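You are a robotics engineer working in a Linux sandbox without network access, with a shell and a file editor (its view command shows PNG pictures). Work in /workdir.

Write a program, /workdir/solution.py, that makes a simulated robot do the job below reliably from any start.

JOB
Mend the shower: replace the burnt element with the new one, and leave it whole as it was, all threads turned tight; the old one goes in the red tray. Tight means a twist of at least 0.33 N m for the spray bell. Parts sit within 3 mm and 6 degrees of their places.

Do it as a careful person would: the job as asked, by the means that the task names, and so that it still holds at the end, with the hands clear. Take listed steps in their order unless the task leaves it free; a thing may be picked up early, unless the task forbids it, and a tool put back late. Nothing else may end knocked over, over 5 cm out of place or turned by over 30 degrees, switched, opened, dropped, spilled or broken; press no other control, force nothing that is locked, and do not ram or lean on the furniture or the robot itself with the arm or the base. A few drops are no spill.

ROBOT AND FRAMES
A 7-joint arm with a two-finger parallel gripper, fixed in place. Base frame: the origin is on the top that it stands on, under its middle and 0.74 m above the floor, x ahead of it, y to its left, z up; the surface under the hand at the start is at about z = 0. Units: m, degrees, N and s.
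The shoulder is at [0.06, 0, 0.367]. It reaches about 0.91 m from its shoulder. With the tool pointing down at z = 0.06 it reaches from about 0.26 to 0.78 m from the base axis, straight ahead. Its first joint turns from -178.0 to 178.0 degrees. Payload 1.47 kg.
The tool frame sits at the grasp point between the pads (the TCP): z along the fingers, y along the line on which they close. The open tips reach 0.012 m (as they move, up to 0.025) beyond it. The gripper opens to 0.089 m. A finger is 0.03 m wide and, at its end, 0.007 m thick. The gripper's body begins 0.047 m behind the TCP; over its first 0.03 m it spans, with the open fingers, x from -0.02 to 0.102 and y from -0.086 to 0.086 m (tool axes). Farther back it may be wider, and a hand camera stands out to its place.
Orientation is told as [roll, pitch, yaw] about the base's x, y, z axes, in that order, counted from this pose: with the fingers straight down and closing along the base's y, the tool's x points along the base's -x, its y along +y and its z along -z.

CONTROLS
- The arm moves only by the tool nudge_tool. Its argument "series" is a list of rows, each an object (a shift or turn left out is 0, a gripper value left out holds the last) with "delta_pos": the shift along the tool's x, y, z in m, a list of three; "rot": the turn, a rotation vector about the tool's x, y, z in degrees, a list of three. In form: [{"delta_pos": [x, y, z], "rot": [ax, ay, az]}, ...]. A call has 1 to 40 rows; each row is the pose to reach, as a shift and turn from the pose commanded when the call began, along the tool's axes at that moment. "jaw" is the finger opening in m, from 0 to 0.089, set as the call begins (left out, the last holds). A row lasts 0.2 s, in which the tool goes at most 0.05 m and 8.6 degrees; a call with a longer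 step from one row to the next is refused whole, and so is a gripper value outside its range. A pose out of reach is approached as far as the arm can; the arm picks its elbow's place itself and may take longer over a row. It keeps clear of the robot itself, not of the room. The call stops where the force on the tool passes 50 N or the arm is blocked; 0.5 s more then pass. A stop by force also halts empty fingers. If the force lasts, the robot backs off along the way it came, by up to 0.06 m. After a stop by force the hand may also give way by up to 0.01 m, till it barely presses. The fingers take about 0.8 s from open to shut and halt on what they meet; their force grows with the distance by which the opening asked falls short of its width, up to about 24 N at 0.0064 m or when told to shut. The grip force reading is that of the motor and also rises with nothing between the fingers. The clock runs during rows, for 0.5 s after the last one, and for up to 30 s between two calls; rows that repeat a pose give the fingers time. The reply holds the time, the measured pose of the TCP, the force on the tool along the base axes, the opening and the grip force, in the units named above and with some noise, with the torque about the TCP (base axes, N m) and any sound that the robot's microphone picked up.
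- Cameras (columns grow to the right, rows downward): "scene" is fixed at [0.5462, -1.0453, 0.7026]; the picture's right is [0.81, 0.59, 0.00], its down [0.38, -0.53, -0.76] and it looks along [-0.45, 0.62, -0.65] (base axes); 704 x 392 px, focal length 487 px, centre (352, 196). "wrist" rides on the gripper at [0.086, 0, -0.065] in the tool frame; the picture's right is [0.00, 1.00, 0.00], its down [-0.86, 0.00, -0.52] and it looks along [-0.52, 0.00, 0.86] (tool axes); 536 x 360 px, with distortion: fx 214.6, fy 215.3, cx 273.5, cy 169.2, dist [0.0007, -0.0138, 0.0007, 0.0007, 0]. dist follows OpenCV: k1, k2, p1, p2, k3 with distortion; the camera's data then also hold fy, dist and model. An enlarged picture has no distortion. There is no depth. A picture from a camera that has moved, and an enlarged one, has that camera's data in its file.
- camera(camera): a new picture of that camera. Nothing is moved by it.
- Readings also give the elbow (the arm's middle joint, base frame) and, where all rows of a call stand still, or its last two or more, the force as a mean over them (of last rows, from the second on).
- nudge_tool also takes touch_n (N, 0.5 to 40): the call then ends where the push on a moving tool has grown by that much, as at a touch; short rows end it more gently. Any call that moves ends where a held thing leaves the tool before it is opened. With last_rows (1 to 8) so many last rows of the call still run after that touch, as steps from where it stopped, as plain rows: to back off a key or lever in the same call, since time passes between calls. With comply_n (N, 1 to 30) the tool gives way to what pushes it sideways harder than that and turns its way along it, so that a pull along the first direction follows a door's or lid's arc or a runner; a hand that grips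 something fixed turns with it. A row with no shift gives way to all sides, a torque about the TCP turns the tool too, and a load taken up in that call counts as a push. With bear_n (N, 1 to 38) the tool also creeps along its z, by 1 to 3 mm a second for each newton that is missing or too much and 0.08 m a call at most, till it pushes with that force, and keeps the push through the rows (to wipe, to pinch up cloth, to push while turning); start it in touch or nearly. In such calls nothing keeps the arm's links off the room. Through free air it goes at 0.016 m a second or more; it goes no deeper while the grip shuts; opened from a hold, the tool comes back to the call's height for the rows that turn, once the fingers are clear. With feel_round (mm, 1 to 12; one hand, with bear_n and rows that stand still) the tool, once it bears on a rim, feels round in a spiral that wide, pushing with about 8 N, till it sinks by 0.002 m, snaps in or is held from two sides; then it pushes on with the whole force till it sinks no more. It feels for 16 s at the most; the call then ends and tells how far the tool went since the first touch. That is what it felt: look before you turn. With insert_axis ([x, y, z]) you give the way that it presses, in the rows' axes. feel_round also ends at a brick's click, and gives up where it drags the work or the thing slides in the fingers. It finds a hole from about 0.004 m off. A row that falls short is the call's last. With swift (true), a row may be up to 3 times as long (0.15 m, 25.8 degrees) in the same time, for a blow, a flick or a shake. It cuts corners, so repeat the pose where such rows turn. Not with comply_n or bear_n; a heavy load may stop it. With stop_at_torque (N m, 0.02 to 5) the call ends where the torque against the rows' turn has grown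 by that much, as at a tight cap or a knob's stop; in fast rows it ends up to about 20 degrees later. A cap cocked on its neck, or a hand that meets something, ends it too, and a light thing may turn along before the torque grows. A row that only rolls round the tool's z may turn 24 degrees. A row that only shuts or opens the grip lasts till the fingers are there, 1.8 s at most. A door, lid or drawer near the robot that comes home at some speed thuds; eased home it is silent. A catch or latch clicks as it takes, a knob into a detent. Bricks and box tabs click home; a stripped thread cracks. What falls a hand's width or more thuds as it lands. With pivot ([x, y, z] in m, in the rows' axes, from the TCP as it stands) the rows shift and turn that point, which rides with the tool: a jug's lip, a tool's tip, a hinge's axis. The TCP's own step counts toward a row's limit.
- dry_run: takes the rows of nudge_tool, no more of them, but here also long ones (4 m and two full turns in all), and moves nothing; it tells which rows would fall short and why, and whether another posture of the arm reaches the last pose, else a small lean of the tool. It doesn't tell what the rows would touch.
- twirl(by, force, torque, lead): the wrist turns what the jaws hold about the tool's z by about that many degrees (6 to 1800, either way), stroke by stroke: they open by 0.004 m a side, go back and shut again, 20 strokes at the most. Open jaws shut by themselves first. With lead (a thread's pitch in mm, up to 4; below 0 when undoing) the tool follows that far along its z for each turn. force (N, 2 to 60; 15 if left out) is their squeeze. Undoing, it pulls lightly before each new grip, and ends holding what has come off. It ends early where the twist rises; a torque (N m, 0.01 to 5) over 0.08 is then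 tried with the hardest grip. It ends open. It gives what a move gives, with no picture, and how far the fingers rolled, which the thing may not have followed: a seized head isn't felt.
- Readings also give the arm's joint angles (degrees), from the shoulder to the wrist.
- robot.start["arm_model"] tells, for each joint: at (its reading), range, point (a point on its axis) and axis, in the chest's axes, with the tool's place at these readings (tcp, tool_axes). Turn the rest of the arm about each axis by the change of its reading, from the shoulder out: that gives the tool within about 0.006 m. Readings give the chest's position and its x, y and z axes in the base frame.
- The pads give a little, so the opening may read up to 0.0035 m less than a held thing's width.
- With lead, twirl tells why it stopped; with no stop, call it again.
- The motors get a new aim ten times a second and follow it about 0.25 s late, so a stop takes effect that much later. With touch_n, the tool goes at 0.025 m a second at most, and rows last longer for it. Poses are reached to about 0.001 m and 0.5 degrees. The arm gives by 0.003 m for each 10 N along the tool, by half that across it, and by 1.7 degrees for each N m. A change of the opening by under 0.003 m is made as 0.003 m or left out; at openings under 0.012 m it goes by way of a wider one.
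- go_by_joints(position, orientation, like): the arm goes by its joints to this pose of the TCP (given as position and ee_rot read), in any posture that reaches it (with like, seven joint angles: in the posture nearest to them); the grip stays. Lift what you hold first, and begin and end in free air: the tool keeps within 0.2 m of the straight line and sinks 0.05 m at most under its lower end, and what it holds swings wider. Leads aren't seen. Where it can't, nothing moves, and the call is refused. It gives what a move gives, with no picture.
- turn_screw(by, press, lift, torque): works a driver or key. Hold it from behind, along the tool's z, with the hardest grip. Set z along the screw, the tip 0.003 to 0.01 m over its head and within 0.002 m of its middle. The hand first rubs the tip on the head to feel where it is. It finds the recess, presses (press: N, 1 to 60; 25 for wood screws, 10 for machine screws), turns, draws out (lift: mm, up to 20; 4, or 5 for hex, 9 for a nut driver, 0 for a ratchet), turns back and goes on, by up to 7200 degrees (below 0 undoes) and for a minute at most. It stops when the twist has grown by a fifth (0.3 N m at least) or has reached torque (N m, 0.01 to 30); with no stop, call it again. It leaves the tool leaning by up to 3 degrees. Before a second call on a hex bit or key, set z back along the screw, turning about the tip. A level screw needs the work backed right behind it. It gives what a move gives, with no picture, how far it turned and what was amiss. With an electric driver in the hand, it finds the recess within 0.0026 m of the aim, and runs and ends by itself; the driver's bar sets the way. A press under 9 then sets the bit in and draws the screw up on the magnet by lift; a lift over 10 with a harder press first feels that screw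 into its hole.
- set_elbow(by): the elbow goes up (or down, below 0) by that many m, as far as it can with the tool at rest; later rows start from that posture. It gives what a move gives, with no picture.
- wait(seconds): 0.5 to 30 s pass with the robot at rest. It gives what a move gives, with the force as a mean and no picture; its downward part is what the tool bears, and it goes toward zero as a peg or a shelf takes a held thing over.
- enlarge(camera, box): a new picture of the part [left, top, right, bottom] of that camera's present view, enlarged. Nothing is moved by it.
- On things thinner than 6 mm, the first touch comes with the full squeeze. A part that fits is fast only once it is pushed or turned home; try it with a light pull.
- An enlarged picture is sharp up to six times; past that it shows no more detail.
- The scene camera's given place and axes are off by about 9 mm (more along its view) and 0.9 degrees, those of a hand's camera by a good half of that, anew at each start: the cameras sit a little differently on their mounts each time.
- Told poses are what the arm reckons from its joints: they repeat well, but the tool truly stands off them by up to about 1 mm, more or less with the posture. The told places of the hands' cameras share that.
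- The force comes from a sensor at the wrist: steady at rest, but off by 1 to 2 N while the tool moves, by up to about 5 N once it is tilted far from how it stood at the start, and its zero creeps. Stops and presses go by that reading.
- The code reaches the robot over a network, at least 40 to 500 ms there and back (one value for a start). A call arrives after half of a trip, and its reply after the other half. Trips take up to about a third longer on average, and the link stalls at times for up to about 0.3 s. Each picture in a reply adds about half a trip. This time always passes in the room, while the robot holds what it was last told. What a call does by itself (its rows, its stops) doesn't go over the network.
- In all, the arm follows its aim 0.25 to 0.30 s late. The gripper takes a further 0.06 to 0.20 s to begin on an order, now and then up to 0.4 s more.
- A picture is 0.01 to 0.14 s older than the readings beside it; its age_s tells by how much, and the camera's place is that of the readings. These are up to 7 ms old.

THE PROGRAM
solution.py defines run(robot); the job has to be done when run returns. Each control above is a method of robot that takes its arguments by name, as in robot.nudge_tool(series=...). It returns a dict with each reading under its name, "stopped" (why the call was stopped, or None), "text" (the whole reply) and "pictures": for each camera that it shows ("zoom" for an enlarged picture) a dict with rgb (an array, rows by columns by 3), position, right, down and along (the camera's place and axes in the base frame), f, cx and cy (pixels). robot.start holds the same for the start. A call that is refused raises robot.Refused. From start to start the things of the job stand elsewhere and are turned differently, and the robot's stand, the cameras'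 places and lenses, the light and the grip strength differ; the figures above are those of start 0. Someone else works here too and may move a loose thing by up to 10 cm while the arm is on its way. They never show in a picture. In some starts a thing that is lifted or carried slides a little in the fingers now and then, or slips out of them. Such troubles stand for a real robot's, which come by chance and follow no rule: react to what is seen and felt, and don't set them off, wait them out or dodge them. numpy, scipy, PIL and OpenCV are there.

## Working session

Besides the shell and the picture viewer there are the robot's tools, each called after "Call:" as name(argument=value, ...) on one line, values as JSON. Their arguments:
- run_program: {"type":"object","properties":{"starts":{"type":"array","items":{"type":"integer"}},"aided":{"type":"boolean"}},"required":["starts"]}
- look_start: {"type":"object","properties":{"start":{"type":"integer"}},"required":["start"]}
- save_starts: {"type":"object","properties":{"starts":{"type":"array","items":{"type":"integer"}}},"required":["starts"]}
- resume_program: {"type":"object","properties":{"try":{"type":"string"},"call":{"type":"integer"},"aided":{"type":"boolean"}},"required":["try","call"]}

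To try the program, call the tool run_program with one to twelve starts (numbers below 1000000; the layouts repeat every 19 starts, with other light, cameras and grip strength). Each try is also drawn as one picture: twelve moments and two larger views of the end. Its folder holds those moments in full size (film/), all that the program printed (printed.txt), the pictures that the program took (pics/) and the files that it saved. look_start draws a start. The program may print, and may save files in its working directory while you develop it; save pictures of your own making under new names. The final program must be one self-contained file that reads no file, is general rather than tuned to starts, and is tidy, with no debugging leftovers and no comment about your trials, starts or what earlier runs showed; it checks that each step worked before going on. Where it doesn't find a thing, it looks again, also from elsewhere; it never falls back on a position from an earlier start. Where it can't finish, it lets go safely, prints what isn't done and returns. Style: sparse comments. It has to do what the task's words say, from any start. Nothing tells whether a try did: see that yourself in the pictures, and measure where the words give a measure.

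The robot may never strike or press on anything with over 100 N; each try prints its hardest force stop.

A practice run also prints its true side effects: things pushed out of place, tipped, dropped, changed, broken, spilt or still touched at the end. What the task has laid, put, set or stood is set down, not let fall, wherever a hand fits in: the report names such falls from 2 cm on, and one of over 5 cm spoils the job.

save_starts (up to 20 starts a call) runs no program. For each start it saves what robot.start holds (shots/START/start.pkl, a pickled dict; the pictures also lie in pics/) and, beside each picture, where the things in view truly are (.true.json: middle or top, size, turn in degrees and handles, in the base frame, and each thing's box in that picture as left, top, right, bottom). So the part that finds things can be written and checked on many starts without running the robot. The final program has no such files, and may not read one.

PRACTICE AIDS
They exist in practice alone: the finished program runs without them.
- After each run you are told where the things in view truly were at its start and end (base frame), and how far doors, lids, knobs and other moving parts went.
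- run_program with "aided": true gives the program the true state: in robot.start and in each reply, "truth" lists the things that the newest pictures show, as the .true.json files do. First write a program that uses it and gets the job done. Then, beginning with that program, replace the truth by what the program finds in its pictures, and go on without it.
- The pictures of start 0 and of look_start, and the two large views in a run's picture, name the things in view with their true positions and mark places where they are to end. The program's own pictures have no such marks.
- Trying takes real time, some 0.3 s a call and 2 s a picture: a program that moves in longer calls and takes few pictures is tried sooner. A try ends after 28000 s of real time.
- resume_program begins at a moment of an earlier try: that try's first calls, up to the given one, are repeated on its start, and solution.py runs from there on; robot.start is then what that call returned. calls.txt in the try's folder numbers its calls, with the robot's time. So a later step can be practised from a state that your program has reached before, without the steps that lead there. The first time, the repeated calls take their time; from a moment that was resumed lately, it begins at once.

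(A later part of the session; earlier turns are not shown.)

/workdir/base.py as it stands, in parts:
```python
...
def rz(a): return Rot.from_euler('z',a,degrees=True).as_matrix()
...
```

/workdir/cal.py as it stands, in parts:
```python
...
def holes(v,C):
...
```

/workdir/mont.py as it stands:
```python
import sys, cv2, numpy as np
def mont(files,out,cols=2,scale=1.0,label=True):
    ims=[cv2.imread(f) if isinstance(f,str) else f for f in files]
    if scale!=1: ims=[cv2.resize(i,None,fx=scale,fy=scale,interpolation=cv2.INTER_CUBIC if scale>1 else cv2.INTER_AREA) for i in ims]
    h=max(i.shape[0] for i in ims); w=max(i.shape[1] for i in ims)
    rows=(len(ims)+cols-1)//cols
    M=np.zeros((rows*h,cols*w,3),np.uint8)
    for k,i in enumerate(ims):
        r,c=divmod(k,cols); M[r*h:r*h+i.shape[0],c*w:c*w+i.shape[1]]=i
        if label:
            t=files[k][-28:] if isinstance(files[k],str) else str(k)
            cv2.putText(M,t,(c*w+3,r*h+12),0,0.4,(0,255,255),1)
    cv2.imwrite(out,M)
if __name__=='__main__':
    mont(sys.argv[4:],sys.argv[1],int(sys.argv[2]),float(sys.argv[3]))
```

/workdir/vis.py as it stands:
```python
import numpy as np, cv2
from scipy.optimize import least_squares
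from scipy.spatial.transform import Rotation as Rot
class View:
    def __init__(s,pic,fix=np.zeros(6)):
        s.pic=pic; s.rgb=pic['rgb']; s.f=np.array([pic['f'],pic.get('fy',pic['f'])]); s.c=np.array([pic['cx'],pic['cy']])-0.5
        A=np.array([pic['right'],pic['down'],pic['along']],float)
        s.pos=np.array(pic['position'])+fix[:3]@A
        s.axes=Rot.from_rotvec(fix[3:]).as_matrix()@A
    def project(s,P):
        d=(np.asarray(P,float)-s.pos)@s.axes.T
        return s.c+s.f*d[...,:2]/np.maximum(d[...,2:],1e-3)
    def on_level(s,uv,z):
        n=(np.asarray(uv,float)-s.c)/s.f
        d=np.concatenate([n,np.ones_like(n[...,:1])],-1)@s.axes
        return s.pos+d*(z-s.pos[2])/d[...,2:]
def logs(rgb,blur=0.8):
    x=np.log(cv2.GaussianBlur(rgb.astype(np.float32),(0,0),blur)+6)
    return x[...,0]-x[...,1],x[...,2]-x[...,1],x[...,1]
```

```bash
cd /workdir; cat > cal3.py <<'E'
from cal import *
EYE=np.array([0.086,0,-0.065]); EYE_AXES=Rot.from_euler('y',-31.15,degrees=True).as_matrix()@np.array([[0,1,0],[-1,0,0],[0,0,1.]]).T
def load(d):
    D=pickle.load(open(d+'/data.pkl','rb'))
    for k in D[1:]:
        A=np.array([k[1][n] for n in('right','down','along')])
        k[1]['position']=k[2]+A.T@EYE_AXES.T@EYE
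    return D
if __name__=='__main__':
  print(EYE_AXES.T)
  fixes={}
  for d in sorted(glob.glob('runs/012_*')):
    D=load(d)
    pics=[x[1] for x in D if x[0]=='cal']
    B=np.array(D[-1][5]['spray bell']['centre']); B[2]=0.148
    x=np.r_[np.zeros(6),B[:2],np.radians(D[-1][5]['spray bell']['yaw'])]
    for n in (3,6):
      M=[holes(View(p,x[:6]),B) for p in pics[:n]]
      y0=x[8]
      pat=[m[1]*np.exp(1j*np.radians(60*np.round(np.degrees(m[3]-y0)/60))) for m in M]
      def res(x,split=False):
        o=[]
        for p,m,h in zip(pics,M,pat):
            e=(View(p,x[:6]).on_level(m[0],0.148)@[1,1j,0]-(x[6]+1j*x[7]+h*0.0048*np.exp(1j*x[8])))*1000
            o.append(np.r_[e.real,e.imag])
        if split: return o
        return np.concatenate(o+[x[:3]/0.005,x[3:6]/0.006*2])
      x=least_squares(res,x,x_scale=0.001,loss='linear').x
    fixes[d]=x
    hs=[k[2] for k in D if k[0]=='hand']
    o=[]
    for k in D:
        if k[0] in('hand',):
            v=View(k[1],x[:6]); m=holes(v,B)
            Z=v.on_level(m[0],0.148)@[1,1j,0]
            A=np.c_[np.ones(len(Z)),m[1]]; c=np.linalg.lstsq(A,Z,rcond=None)[0]
            C=np.array([c[0].real,c[0].imag,0.148])
            o.append(f"| tool {(k[3].T@(C-k[2]))[:2]*1000} s{abs(c[1])*1000:.2f}")
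    print(d[9:],x[:3]*1000,np.degrees(x[3:6]),(x[6:8]-B[:2])*1000,'%.1f'%(np.degrees(x[8])),np.array([np.sqrt(np.mean(r**2)) for r in res(x,True)]),(np.mean(hs,0)[:2]-x[6:8])*1000,*o)
  pickle.dump(fixes,open('fixes.pkl','wb'))
E
python3 cal3.py
```

```text
[[ 0.    1.    0.  ]
 [-0.86  0.   -0.52]
 [-0.52  0.    0.86]]
start0 [ 3.21 -0.48 -3.06] [-0.14 -0.07 -0.03] [-0.63  0.58] -45.1 [0.06 0.09 0.07 0.07 0.1  0.07] [ 0.08 -0.53] | tool [-0.16  0.12] s4.82 | tool [-0.29  0.23] s4.81
start1 [-3.92 -0.65 -2.18] [-0.24 -0.07 -0.05] [0.45 0.07] -44.8 [0.12 0.17 0.1  0.1  0.14 0.15] [-0.45 -0.07] | tool [-0.61  0.14] s4.81 | tool [0.27 0.06] s4.82
start10 [ 5.48 -1.23  3.72] [ 0.27 -0.24 -0.14] [ 0.54 -0.77] -135.4 [0.23 0.29 0.21 0.18 0.27 0.34] [-0.34  0.17] | tool [-0.65 -0.02] s4.81 | tool [-0.52  0.02] s4.80
start12 [ 2.7  -2.05  8.52] [-0.26  0.04  0.02] [0.24 0.24] -45.2 [0.11 0.07 0.11 0.13 0.11 0.07] [-0.19 -0.04] | tool [-0.25  0.2 ] s4.82 | tool [0.14 0.12] s4.82
start15 [ 2.81 -3.53  6.42] [0.32 0.01 0.02] [ 0.5  -0.46] -44.2 [0.09 0.14 0.15 0.08 0.09 0.06] [-0.5  -0.04] | tool [-0.63  0.03] s4.78 | tool [0.46 0.01] s4.77
start16 [2.01 0.9  5.16] [0.27 0.05 0.03] [-0.05  0.01] -0.3 [0.25 0.11 0.18 0.17 0.16 0.15] [-0.15 -0.16] | tool [-0.25  0.04] s4.78 | tool [0.22 0.07] s4.78
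start17 [4.55 2.89 2.55] [0.08 0.01 0.01] [-0.27 -0.41] -44.8 [0.08 0.13 0.09 0.09 0.11 0.08] [ 0.27 -0.04] | tool [0.95 0.03] s4.79 | tool [-0.27  0.07] s4.79
start4 [-2.38 -5.21 -0.44] [-0.01  0.3   0.17] [0.03 0.42] -45.4 [0.05 0.09 0.12 0.11 0.06 0.06] [ 0.27 -0.37] | tool [0.7  0.07] s4.78 | tool [-0.67  0.04] s4.79
start5 [ 0.52  0.06 -2.73] [ 0.14 -0.19 -0.11] [ 0.16 -0.14] -45.1 [0.13 0.14 0.06 0.09 0.09 0.09] [ 0.34 -0.36] | tool [0.19 0.08] s4.78 | tool [-0.63  0.11] s4.79
start6 [-0.5  -1.68  1.2 ] [ 0.05 -0.03 -0.02] [ 0.05 -0.6 ] -44.8 [0.21 0.15 0.07 0.21 0.1  0.12] [0.05 0.65] | tool [ 0.76 -0.15] s4.81 | tool [ 0.   -0.05] s4.80
start7 [-3.01  2.8   4.82] [-0.34  0.08  0.05] [0.13 0.42] -45.4 [0.16 0.1  0.05 0.09 0.1  0.19] [-0.18 -0.27] | tool [-0.38  0.09] s4.84 | tool [-0.45  0.01] s4.84
start8 [-1.02 -3.42 -3.79] [-0.33  0.3   0.18] [-0.45 -0.1 ] 0.1 [0.33 0.06 0.24 0.14 0.17 0.23] [ 0.3 -0. ] | tool [ 0.68 -0.01] s4.82 | tool [-0.3  -0.05] s4.82
```

```bash
cd /workdir; cat > geo.py <<'E'
from cal3 import *
import json
from mont import mont
fixes=pickle.load(open('fixes.pkl','rb'))
def ortho(v,C,yaw,z,half,n=500,grid=0.01):
    g=np.linspace(-half,half,n); X,Y=np.meshgrid(g,-g)
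    w=(X+1j*Y)*np.exp(1j*np.radians(yaw))
    P=np.dstack([C[0]+w.real,C[1]+w.imag,np.full_like(X,z)])
    uv=v.project(P).astype(np.float32)
    im=cv2.remap(v.rgb[...,::-1].copy(),uv[...,0],uv[...,1],cv2.INTER_CUBIC)
    if grid:
      for t in np.arange(-int(half/grid),int(half/grid)+1):
        k=int(round((t*grid+half)/(2*half)*(n-1))); o=im.copy(); col=(0,255,0) if t%5==0 else (255,255,0)
        cv2.line(o,(k,0),(k,n),col); cv2.line(o,(0,k),(n,k),col); im=cv2.addWeighted(o,.35,im,.65,0)
    return im
def picfile(f):
    p=json.load(open(f[:-4]+'.json')); p['rgb']=cv2.imread(f)[...,::-1].copy()
    return {k:np.array(v) if isinstance(v,list) else v for k,v in p.items()}
if __name__=='__main__':
    d='runs/012_start10'; D=load(d); x=fixes[d]
    W=[View(k[1],x[:6]) for k in D if k[0] in('wide','wide2')]; C=[View(k[1],x[:6]) for k in D if k[0] in('cal','hand','el')]
    ims=[ortho(W[0],x[6:8],-135,0.025,0.11),ortho(W[1],x[6:8],-135,0.025,0.11),ortho(W[3],x[6:8],-135,0.025,0.11),ortho(W[3],x[6:8],-135,0.0,0.11)]
    d='runs/012_start12'; D=load(d); x=fixes[d]
    W=[View(k[1],x[:6]) for k in D if k[0] in('wide','wide2')]
    ims+=[ortho(w,x[6:8],-45,0.0,0.6,grid=0.05) for w in W[:3]]+[ortho(View(D[0][1]),x[6:8],-45,0.0,0.6,grid=0.05)]
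    mont(ims,'v/a.png',4,1)
E
python3 geo.py
```

```text
(no output)
```

View /workdir/v/a.png

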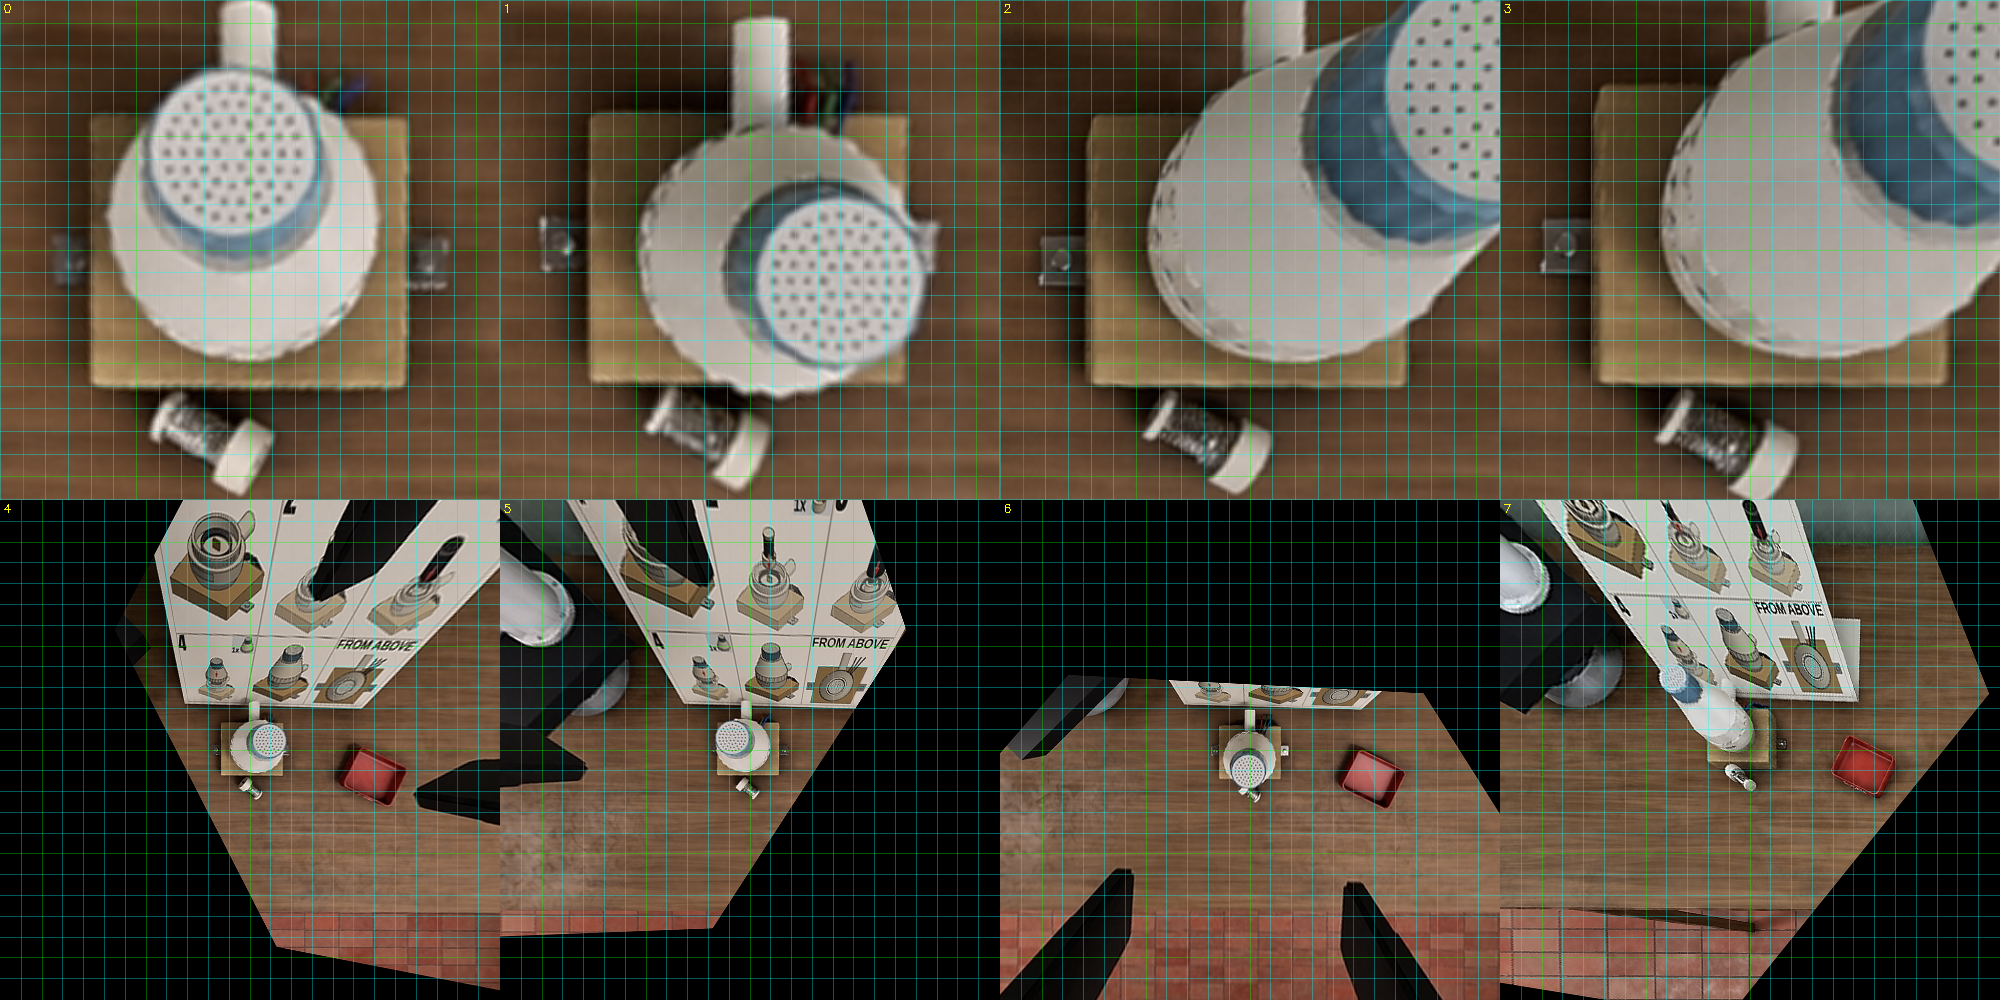

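```bash
cd /workdir; cat > geo2.py <<'E'
from geo import *
x=fixes['runs/012_start0']; d=np.array([0.0,0,0])
D=pickle.load(open('runs/012_start0/data.pkl','rb')); D2=load('runs/012_start0')
off=np.mean([a[1]['position']-b[1]['position'] for a,b in zip(D2[1:],D[1:])],0); print(off)
def V(f):
    p=picfile(f); p['position']=p['position']+off; return View(p,x[:6])
def overlay(v,rings,boxes=(),k=2):
    im=cv2.resize(v.rgb[...,::-1],None,fx=k,fy=k,interpolation=cv2.INTER_CUBIC)
    for P in list(rings)+list(boxes):
        uv=((v.project(P)+.5)*k-.5)
        cv2.polylines(im,[(uv*16).round().astype(np.int32)],True,(0,255,0),1,cv2.LINE_AA,4)
    return im
def ring(C,r,z,ax=np.array([0,0,1.])):
    a=np.linspace(0,2*np.pi,48,endpoint=False); e1=np.cross(ax,[0.3,1,0]); e1/=np.linalg.norm(e1); e2=np.cross(ax,e1)
    return C+ax*z+r*(np.outer(np.cos(a),e1)+np.outer(np.sin(a),e2))
def rect(C,yaw,x0,x1,w,z):
    q=np.array([x0-1j*w,x1-1j*w,x1+1j*w,x0+1j*w])*np.exp(1j*np.radians(yaw))
    return np.c_[C[0]+q.real,C[1]+q.imag,np.full(4,z)]
S=np.r_[x[6:8],0]
if __name__=='__main__':
  ims=[]
  for f in ('runs/007_start0/pics/102_zoom.png','runs/007_start0/pics/105_zoom.png'):
    ims.append(overlay(V(f),[ring(S,0.0245,0.069),ring(S,0.0275,0.069),ring(S,0.036,0.078)],[rect(S,-45,-.007,.007,.002,0.062),rect(S,-45,-.007,.007,.002,0.070),rect(S,-45,-.007,.007,.001,0.072)]))
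  E=S+[0,0,0.062]
  ims.append(overlay(V('runs/010_start0/pics/176_zoom.png'),[ring(E,.016,0.001),ring(E,.016,.014),ring(E,.0125,.045),ring(E,.0125,.049),ring(S,0.04,0.078),ring(S,0.05,0.062)],[rect(S,-45,.011,.016,.003,0.0775)]))
  ims.append(overlay(V('runs/005_start0/pics/038_zoom.png'),[ring(E,.023,0.0),ring(E,.023,.054),ring(E,.0215,.056)]))
  mont(ims,'v/a.png',2,0.9)
E
python3 geo2.py
```

```text
[ 0.  0. -0.]
```

View /workdir/v/a.png

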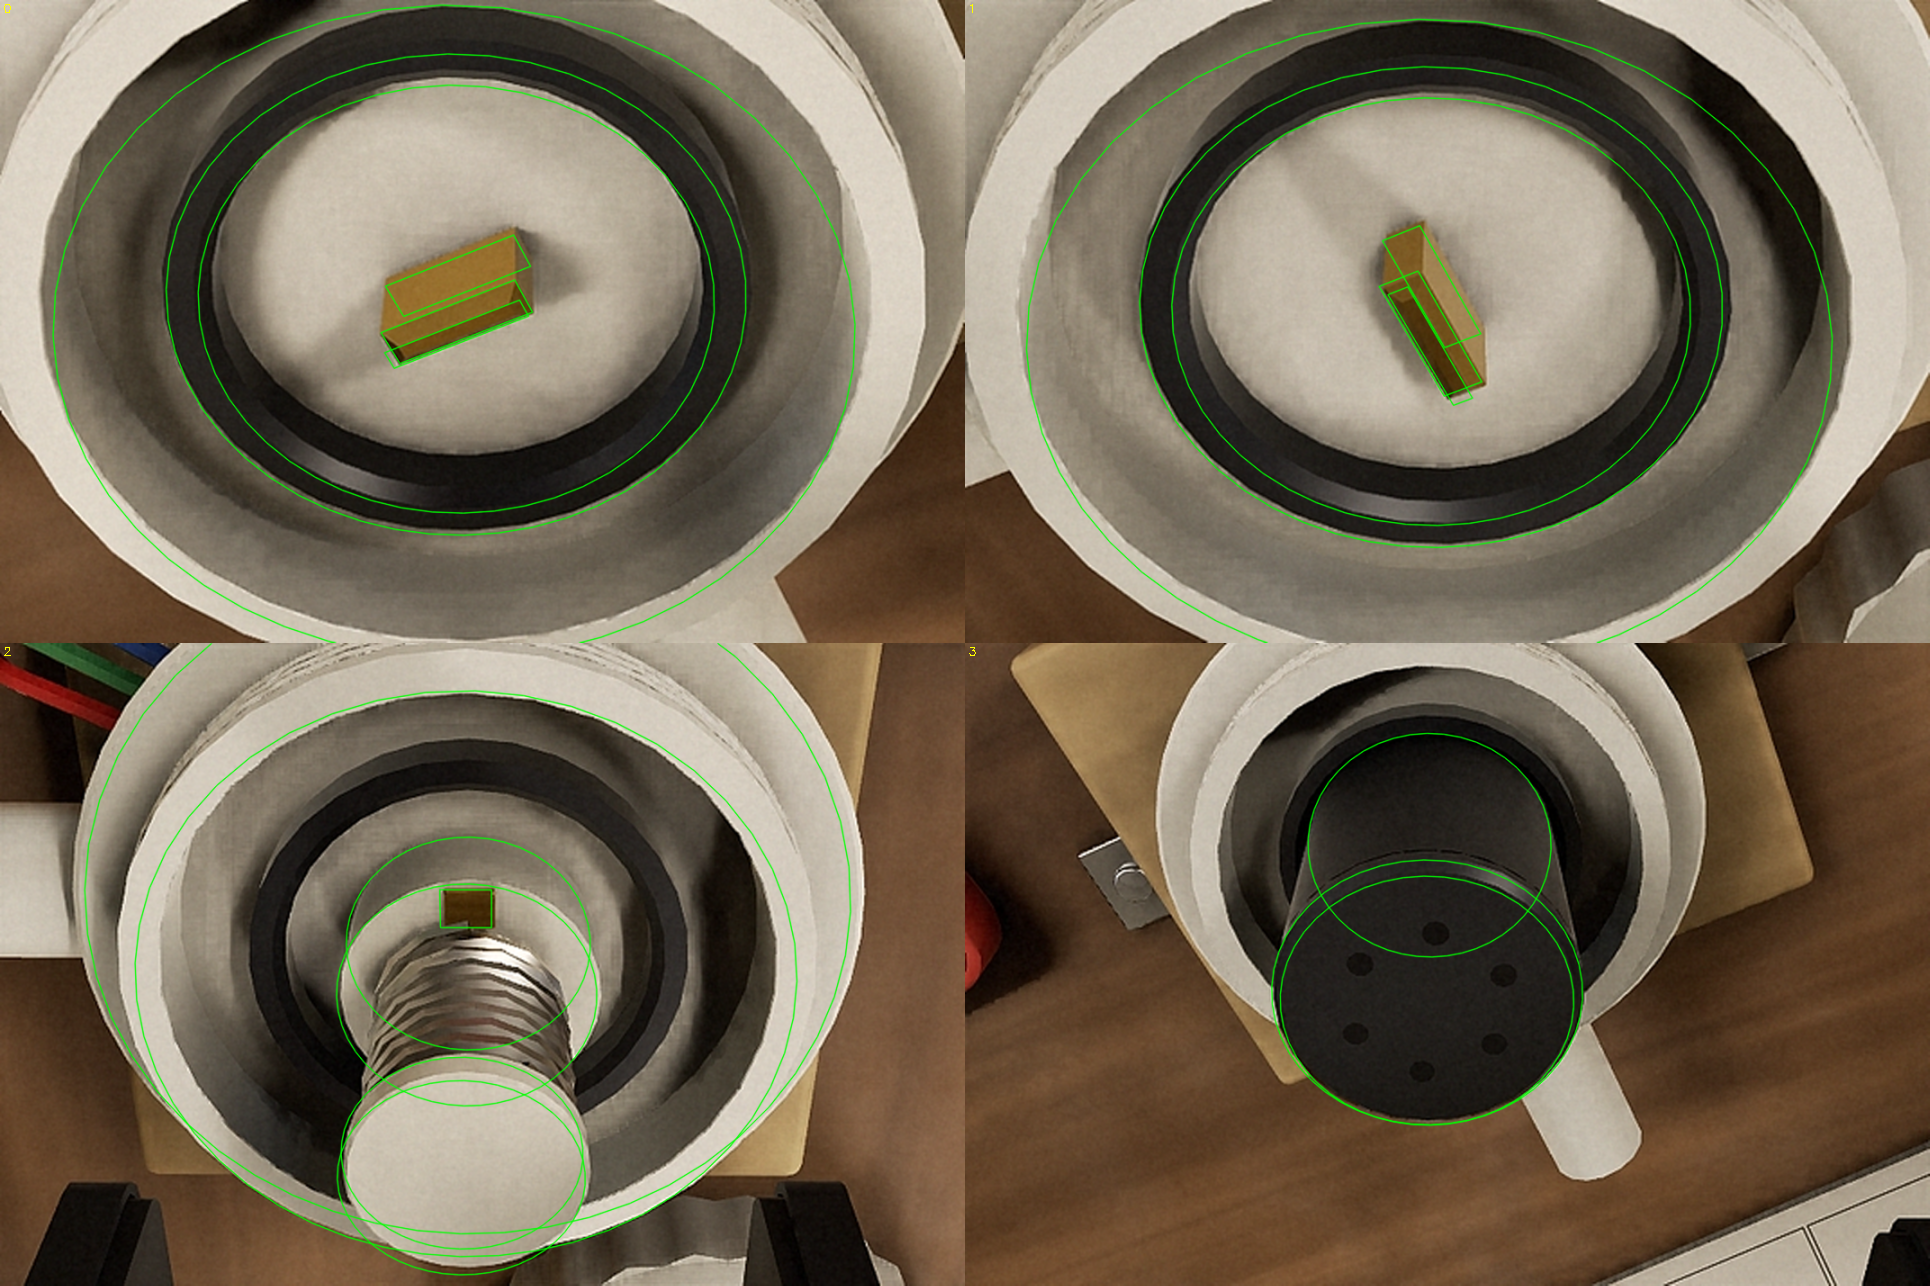

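```bash
cd /workdir; ls; cat > geo3.py <<'E'
from geo2 import *
ims=[]
for d in ('runs/012_start12','runs/012_start7'):
    D=load(d); xx=fixes[d]; t=D[-1][5]['shower leaflet']; C=np.array(t['centre'])*[1,1,0]
    from base import rz
    face=np.array([[-.21,-.0965,0],[.21,-.0965,0],[.21,.0965,.265],[-.21,.0965,.265]])@rz(t['yaw']).T+C
    foot=np.array([[-.21,-.0965,0],[.21,-.0965,0],[.21,.0965,0],[-.21,.0965,0]])@rz(t['yaw']).T+C
    SS=np.r_[xx[6:8],0]
    rs=[ring(SS,r,z) for r,z in((.0505,.062),(.0505,.08),(.029,.128),(.0265,.146))]
    W=[View(k[1],xx[:6]) for k in D if k[0]=='wide']
    base=ring(np.array([0.0,0,0]),0.2,0.1)
    ims+=[overlay(W[0],[],[face,foot],1),overlay(View(D[0][1]),[base],[face,foot],1)]
    ims.append(overlay([View(k[1],xx[:6]) for k in D if k[0]=='hand'][0],rs,[],1))
mont(ims,'v/a.png',3,0.9)
E
python3 geo3.py
```

```text
base.py
cal.py
cal2.py
cal3.py
exp.py
fixes.pkl
geo.py
geo2.py
mont.py
pics
runs
shots
show.sh
solution.py
st.py
start0
v
vis.py
[ 0.  0. -0.]
```

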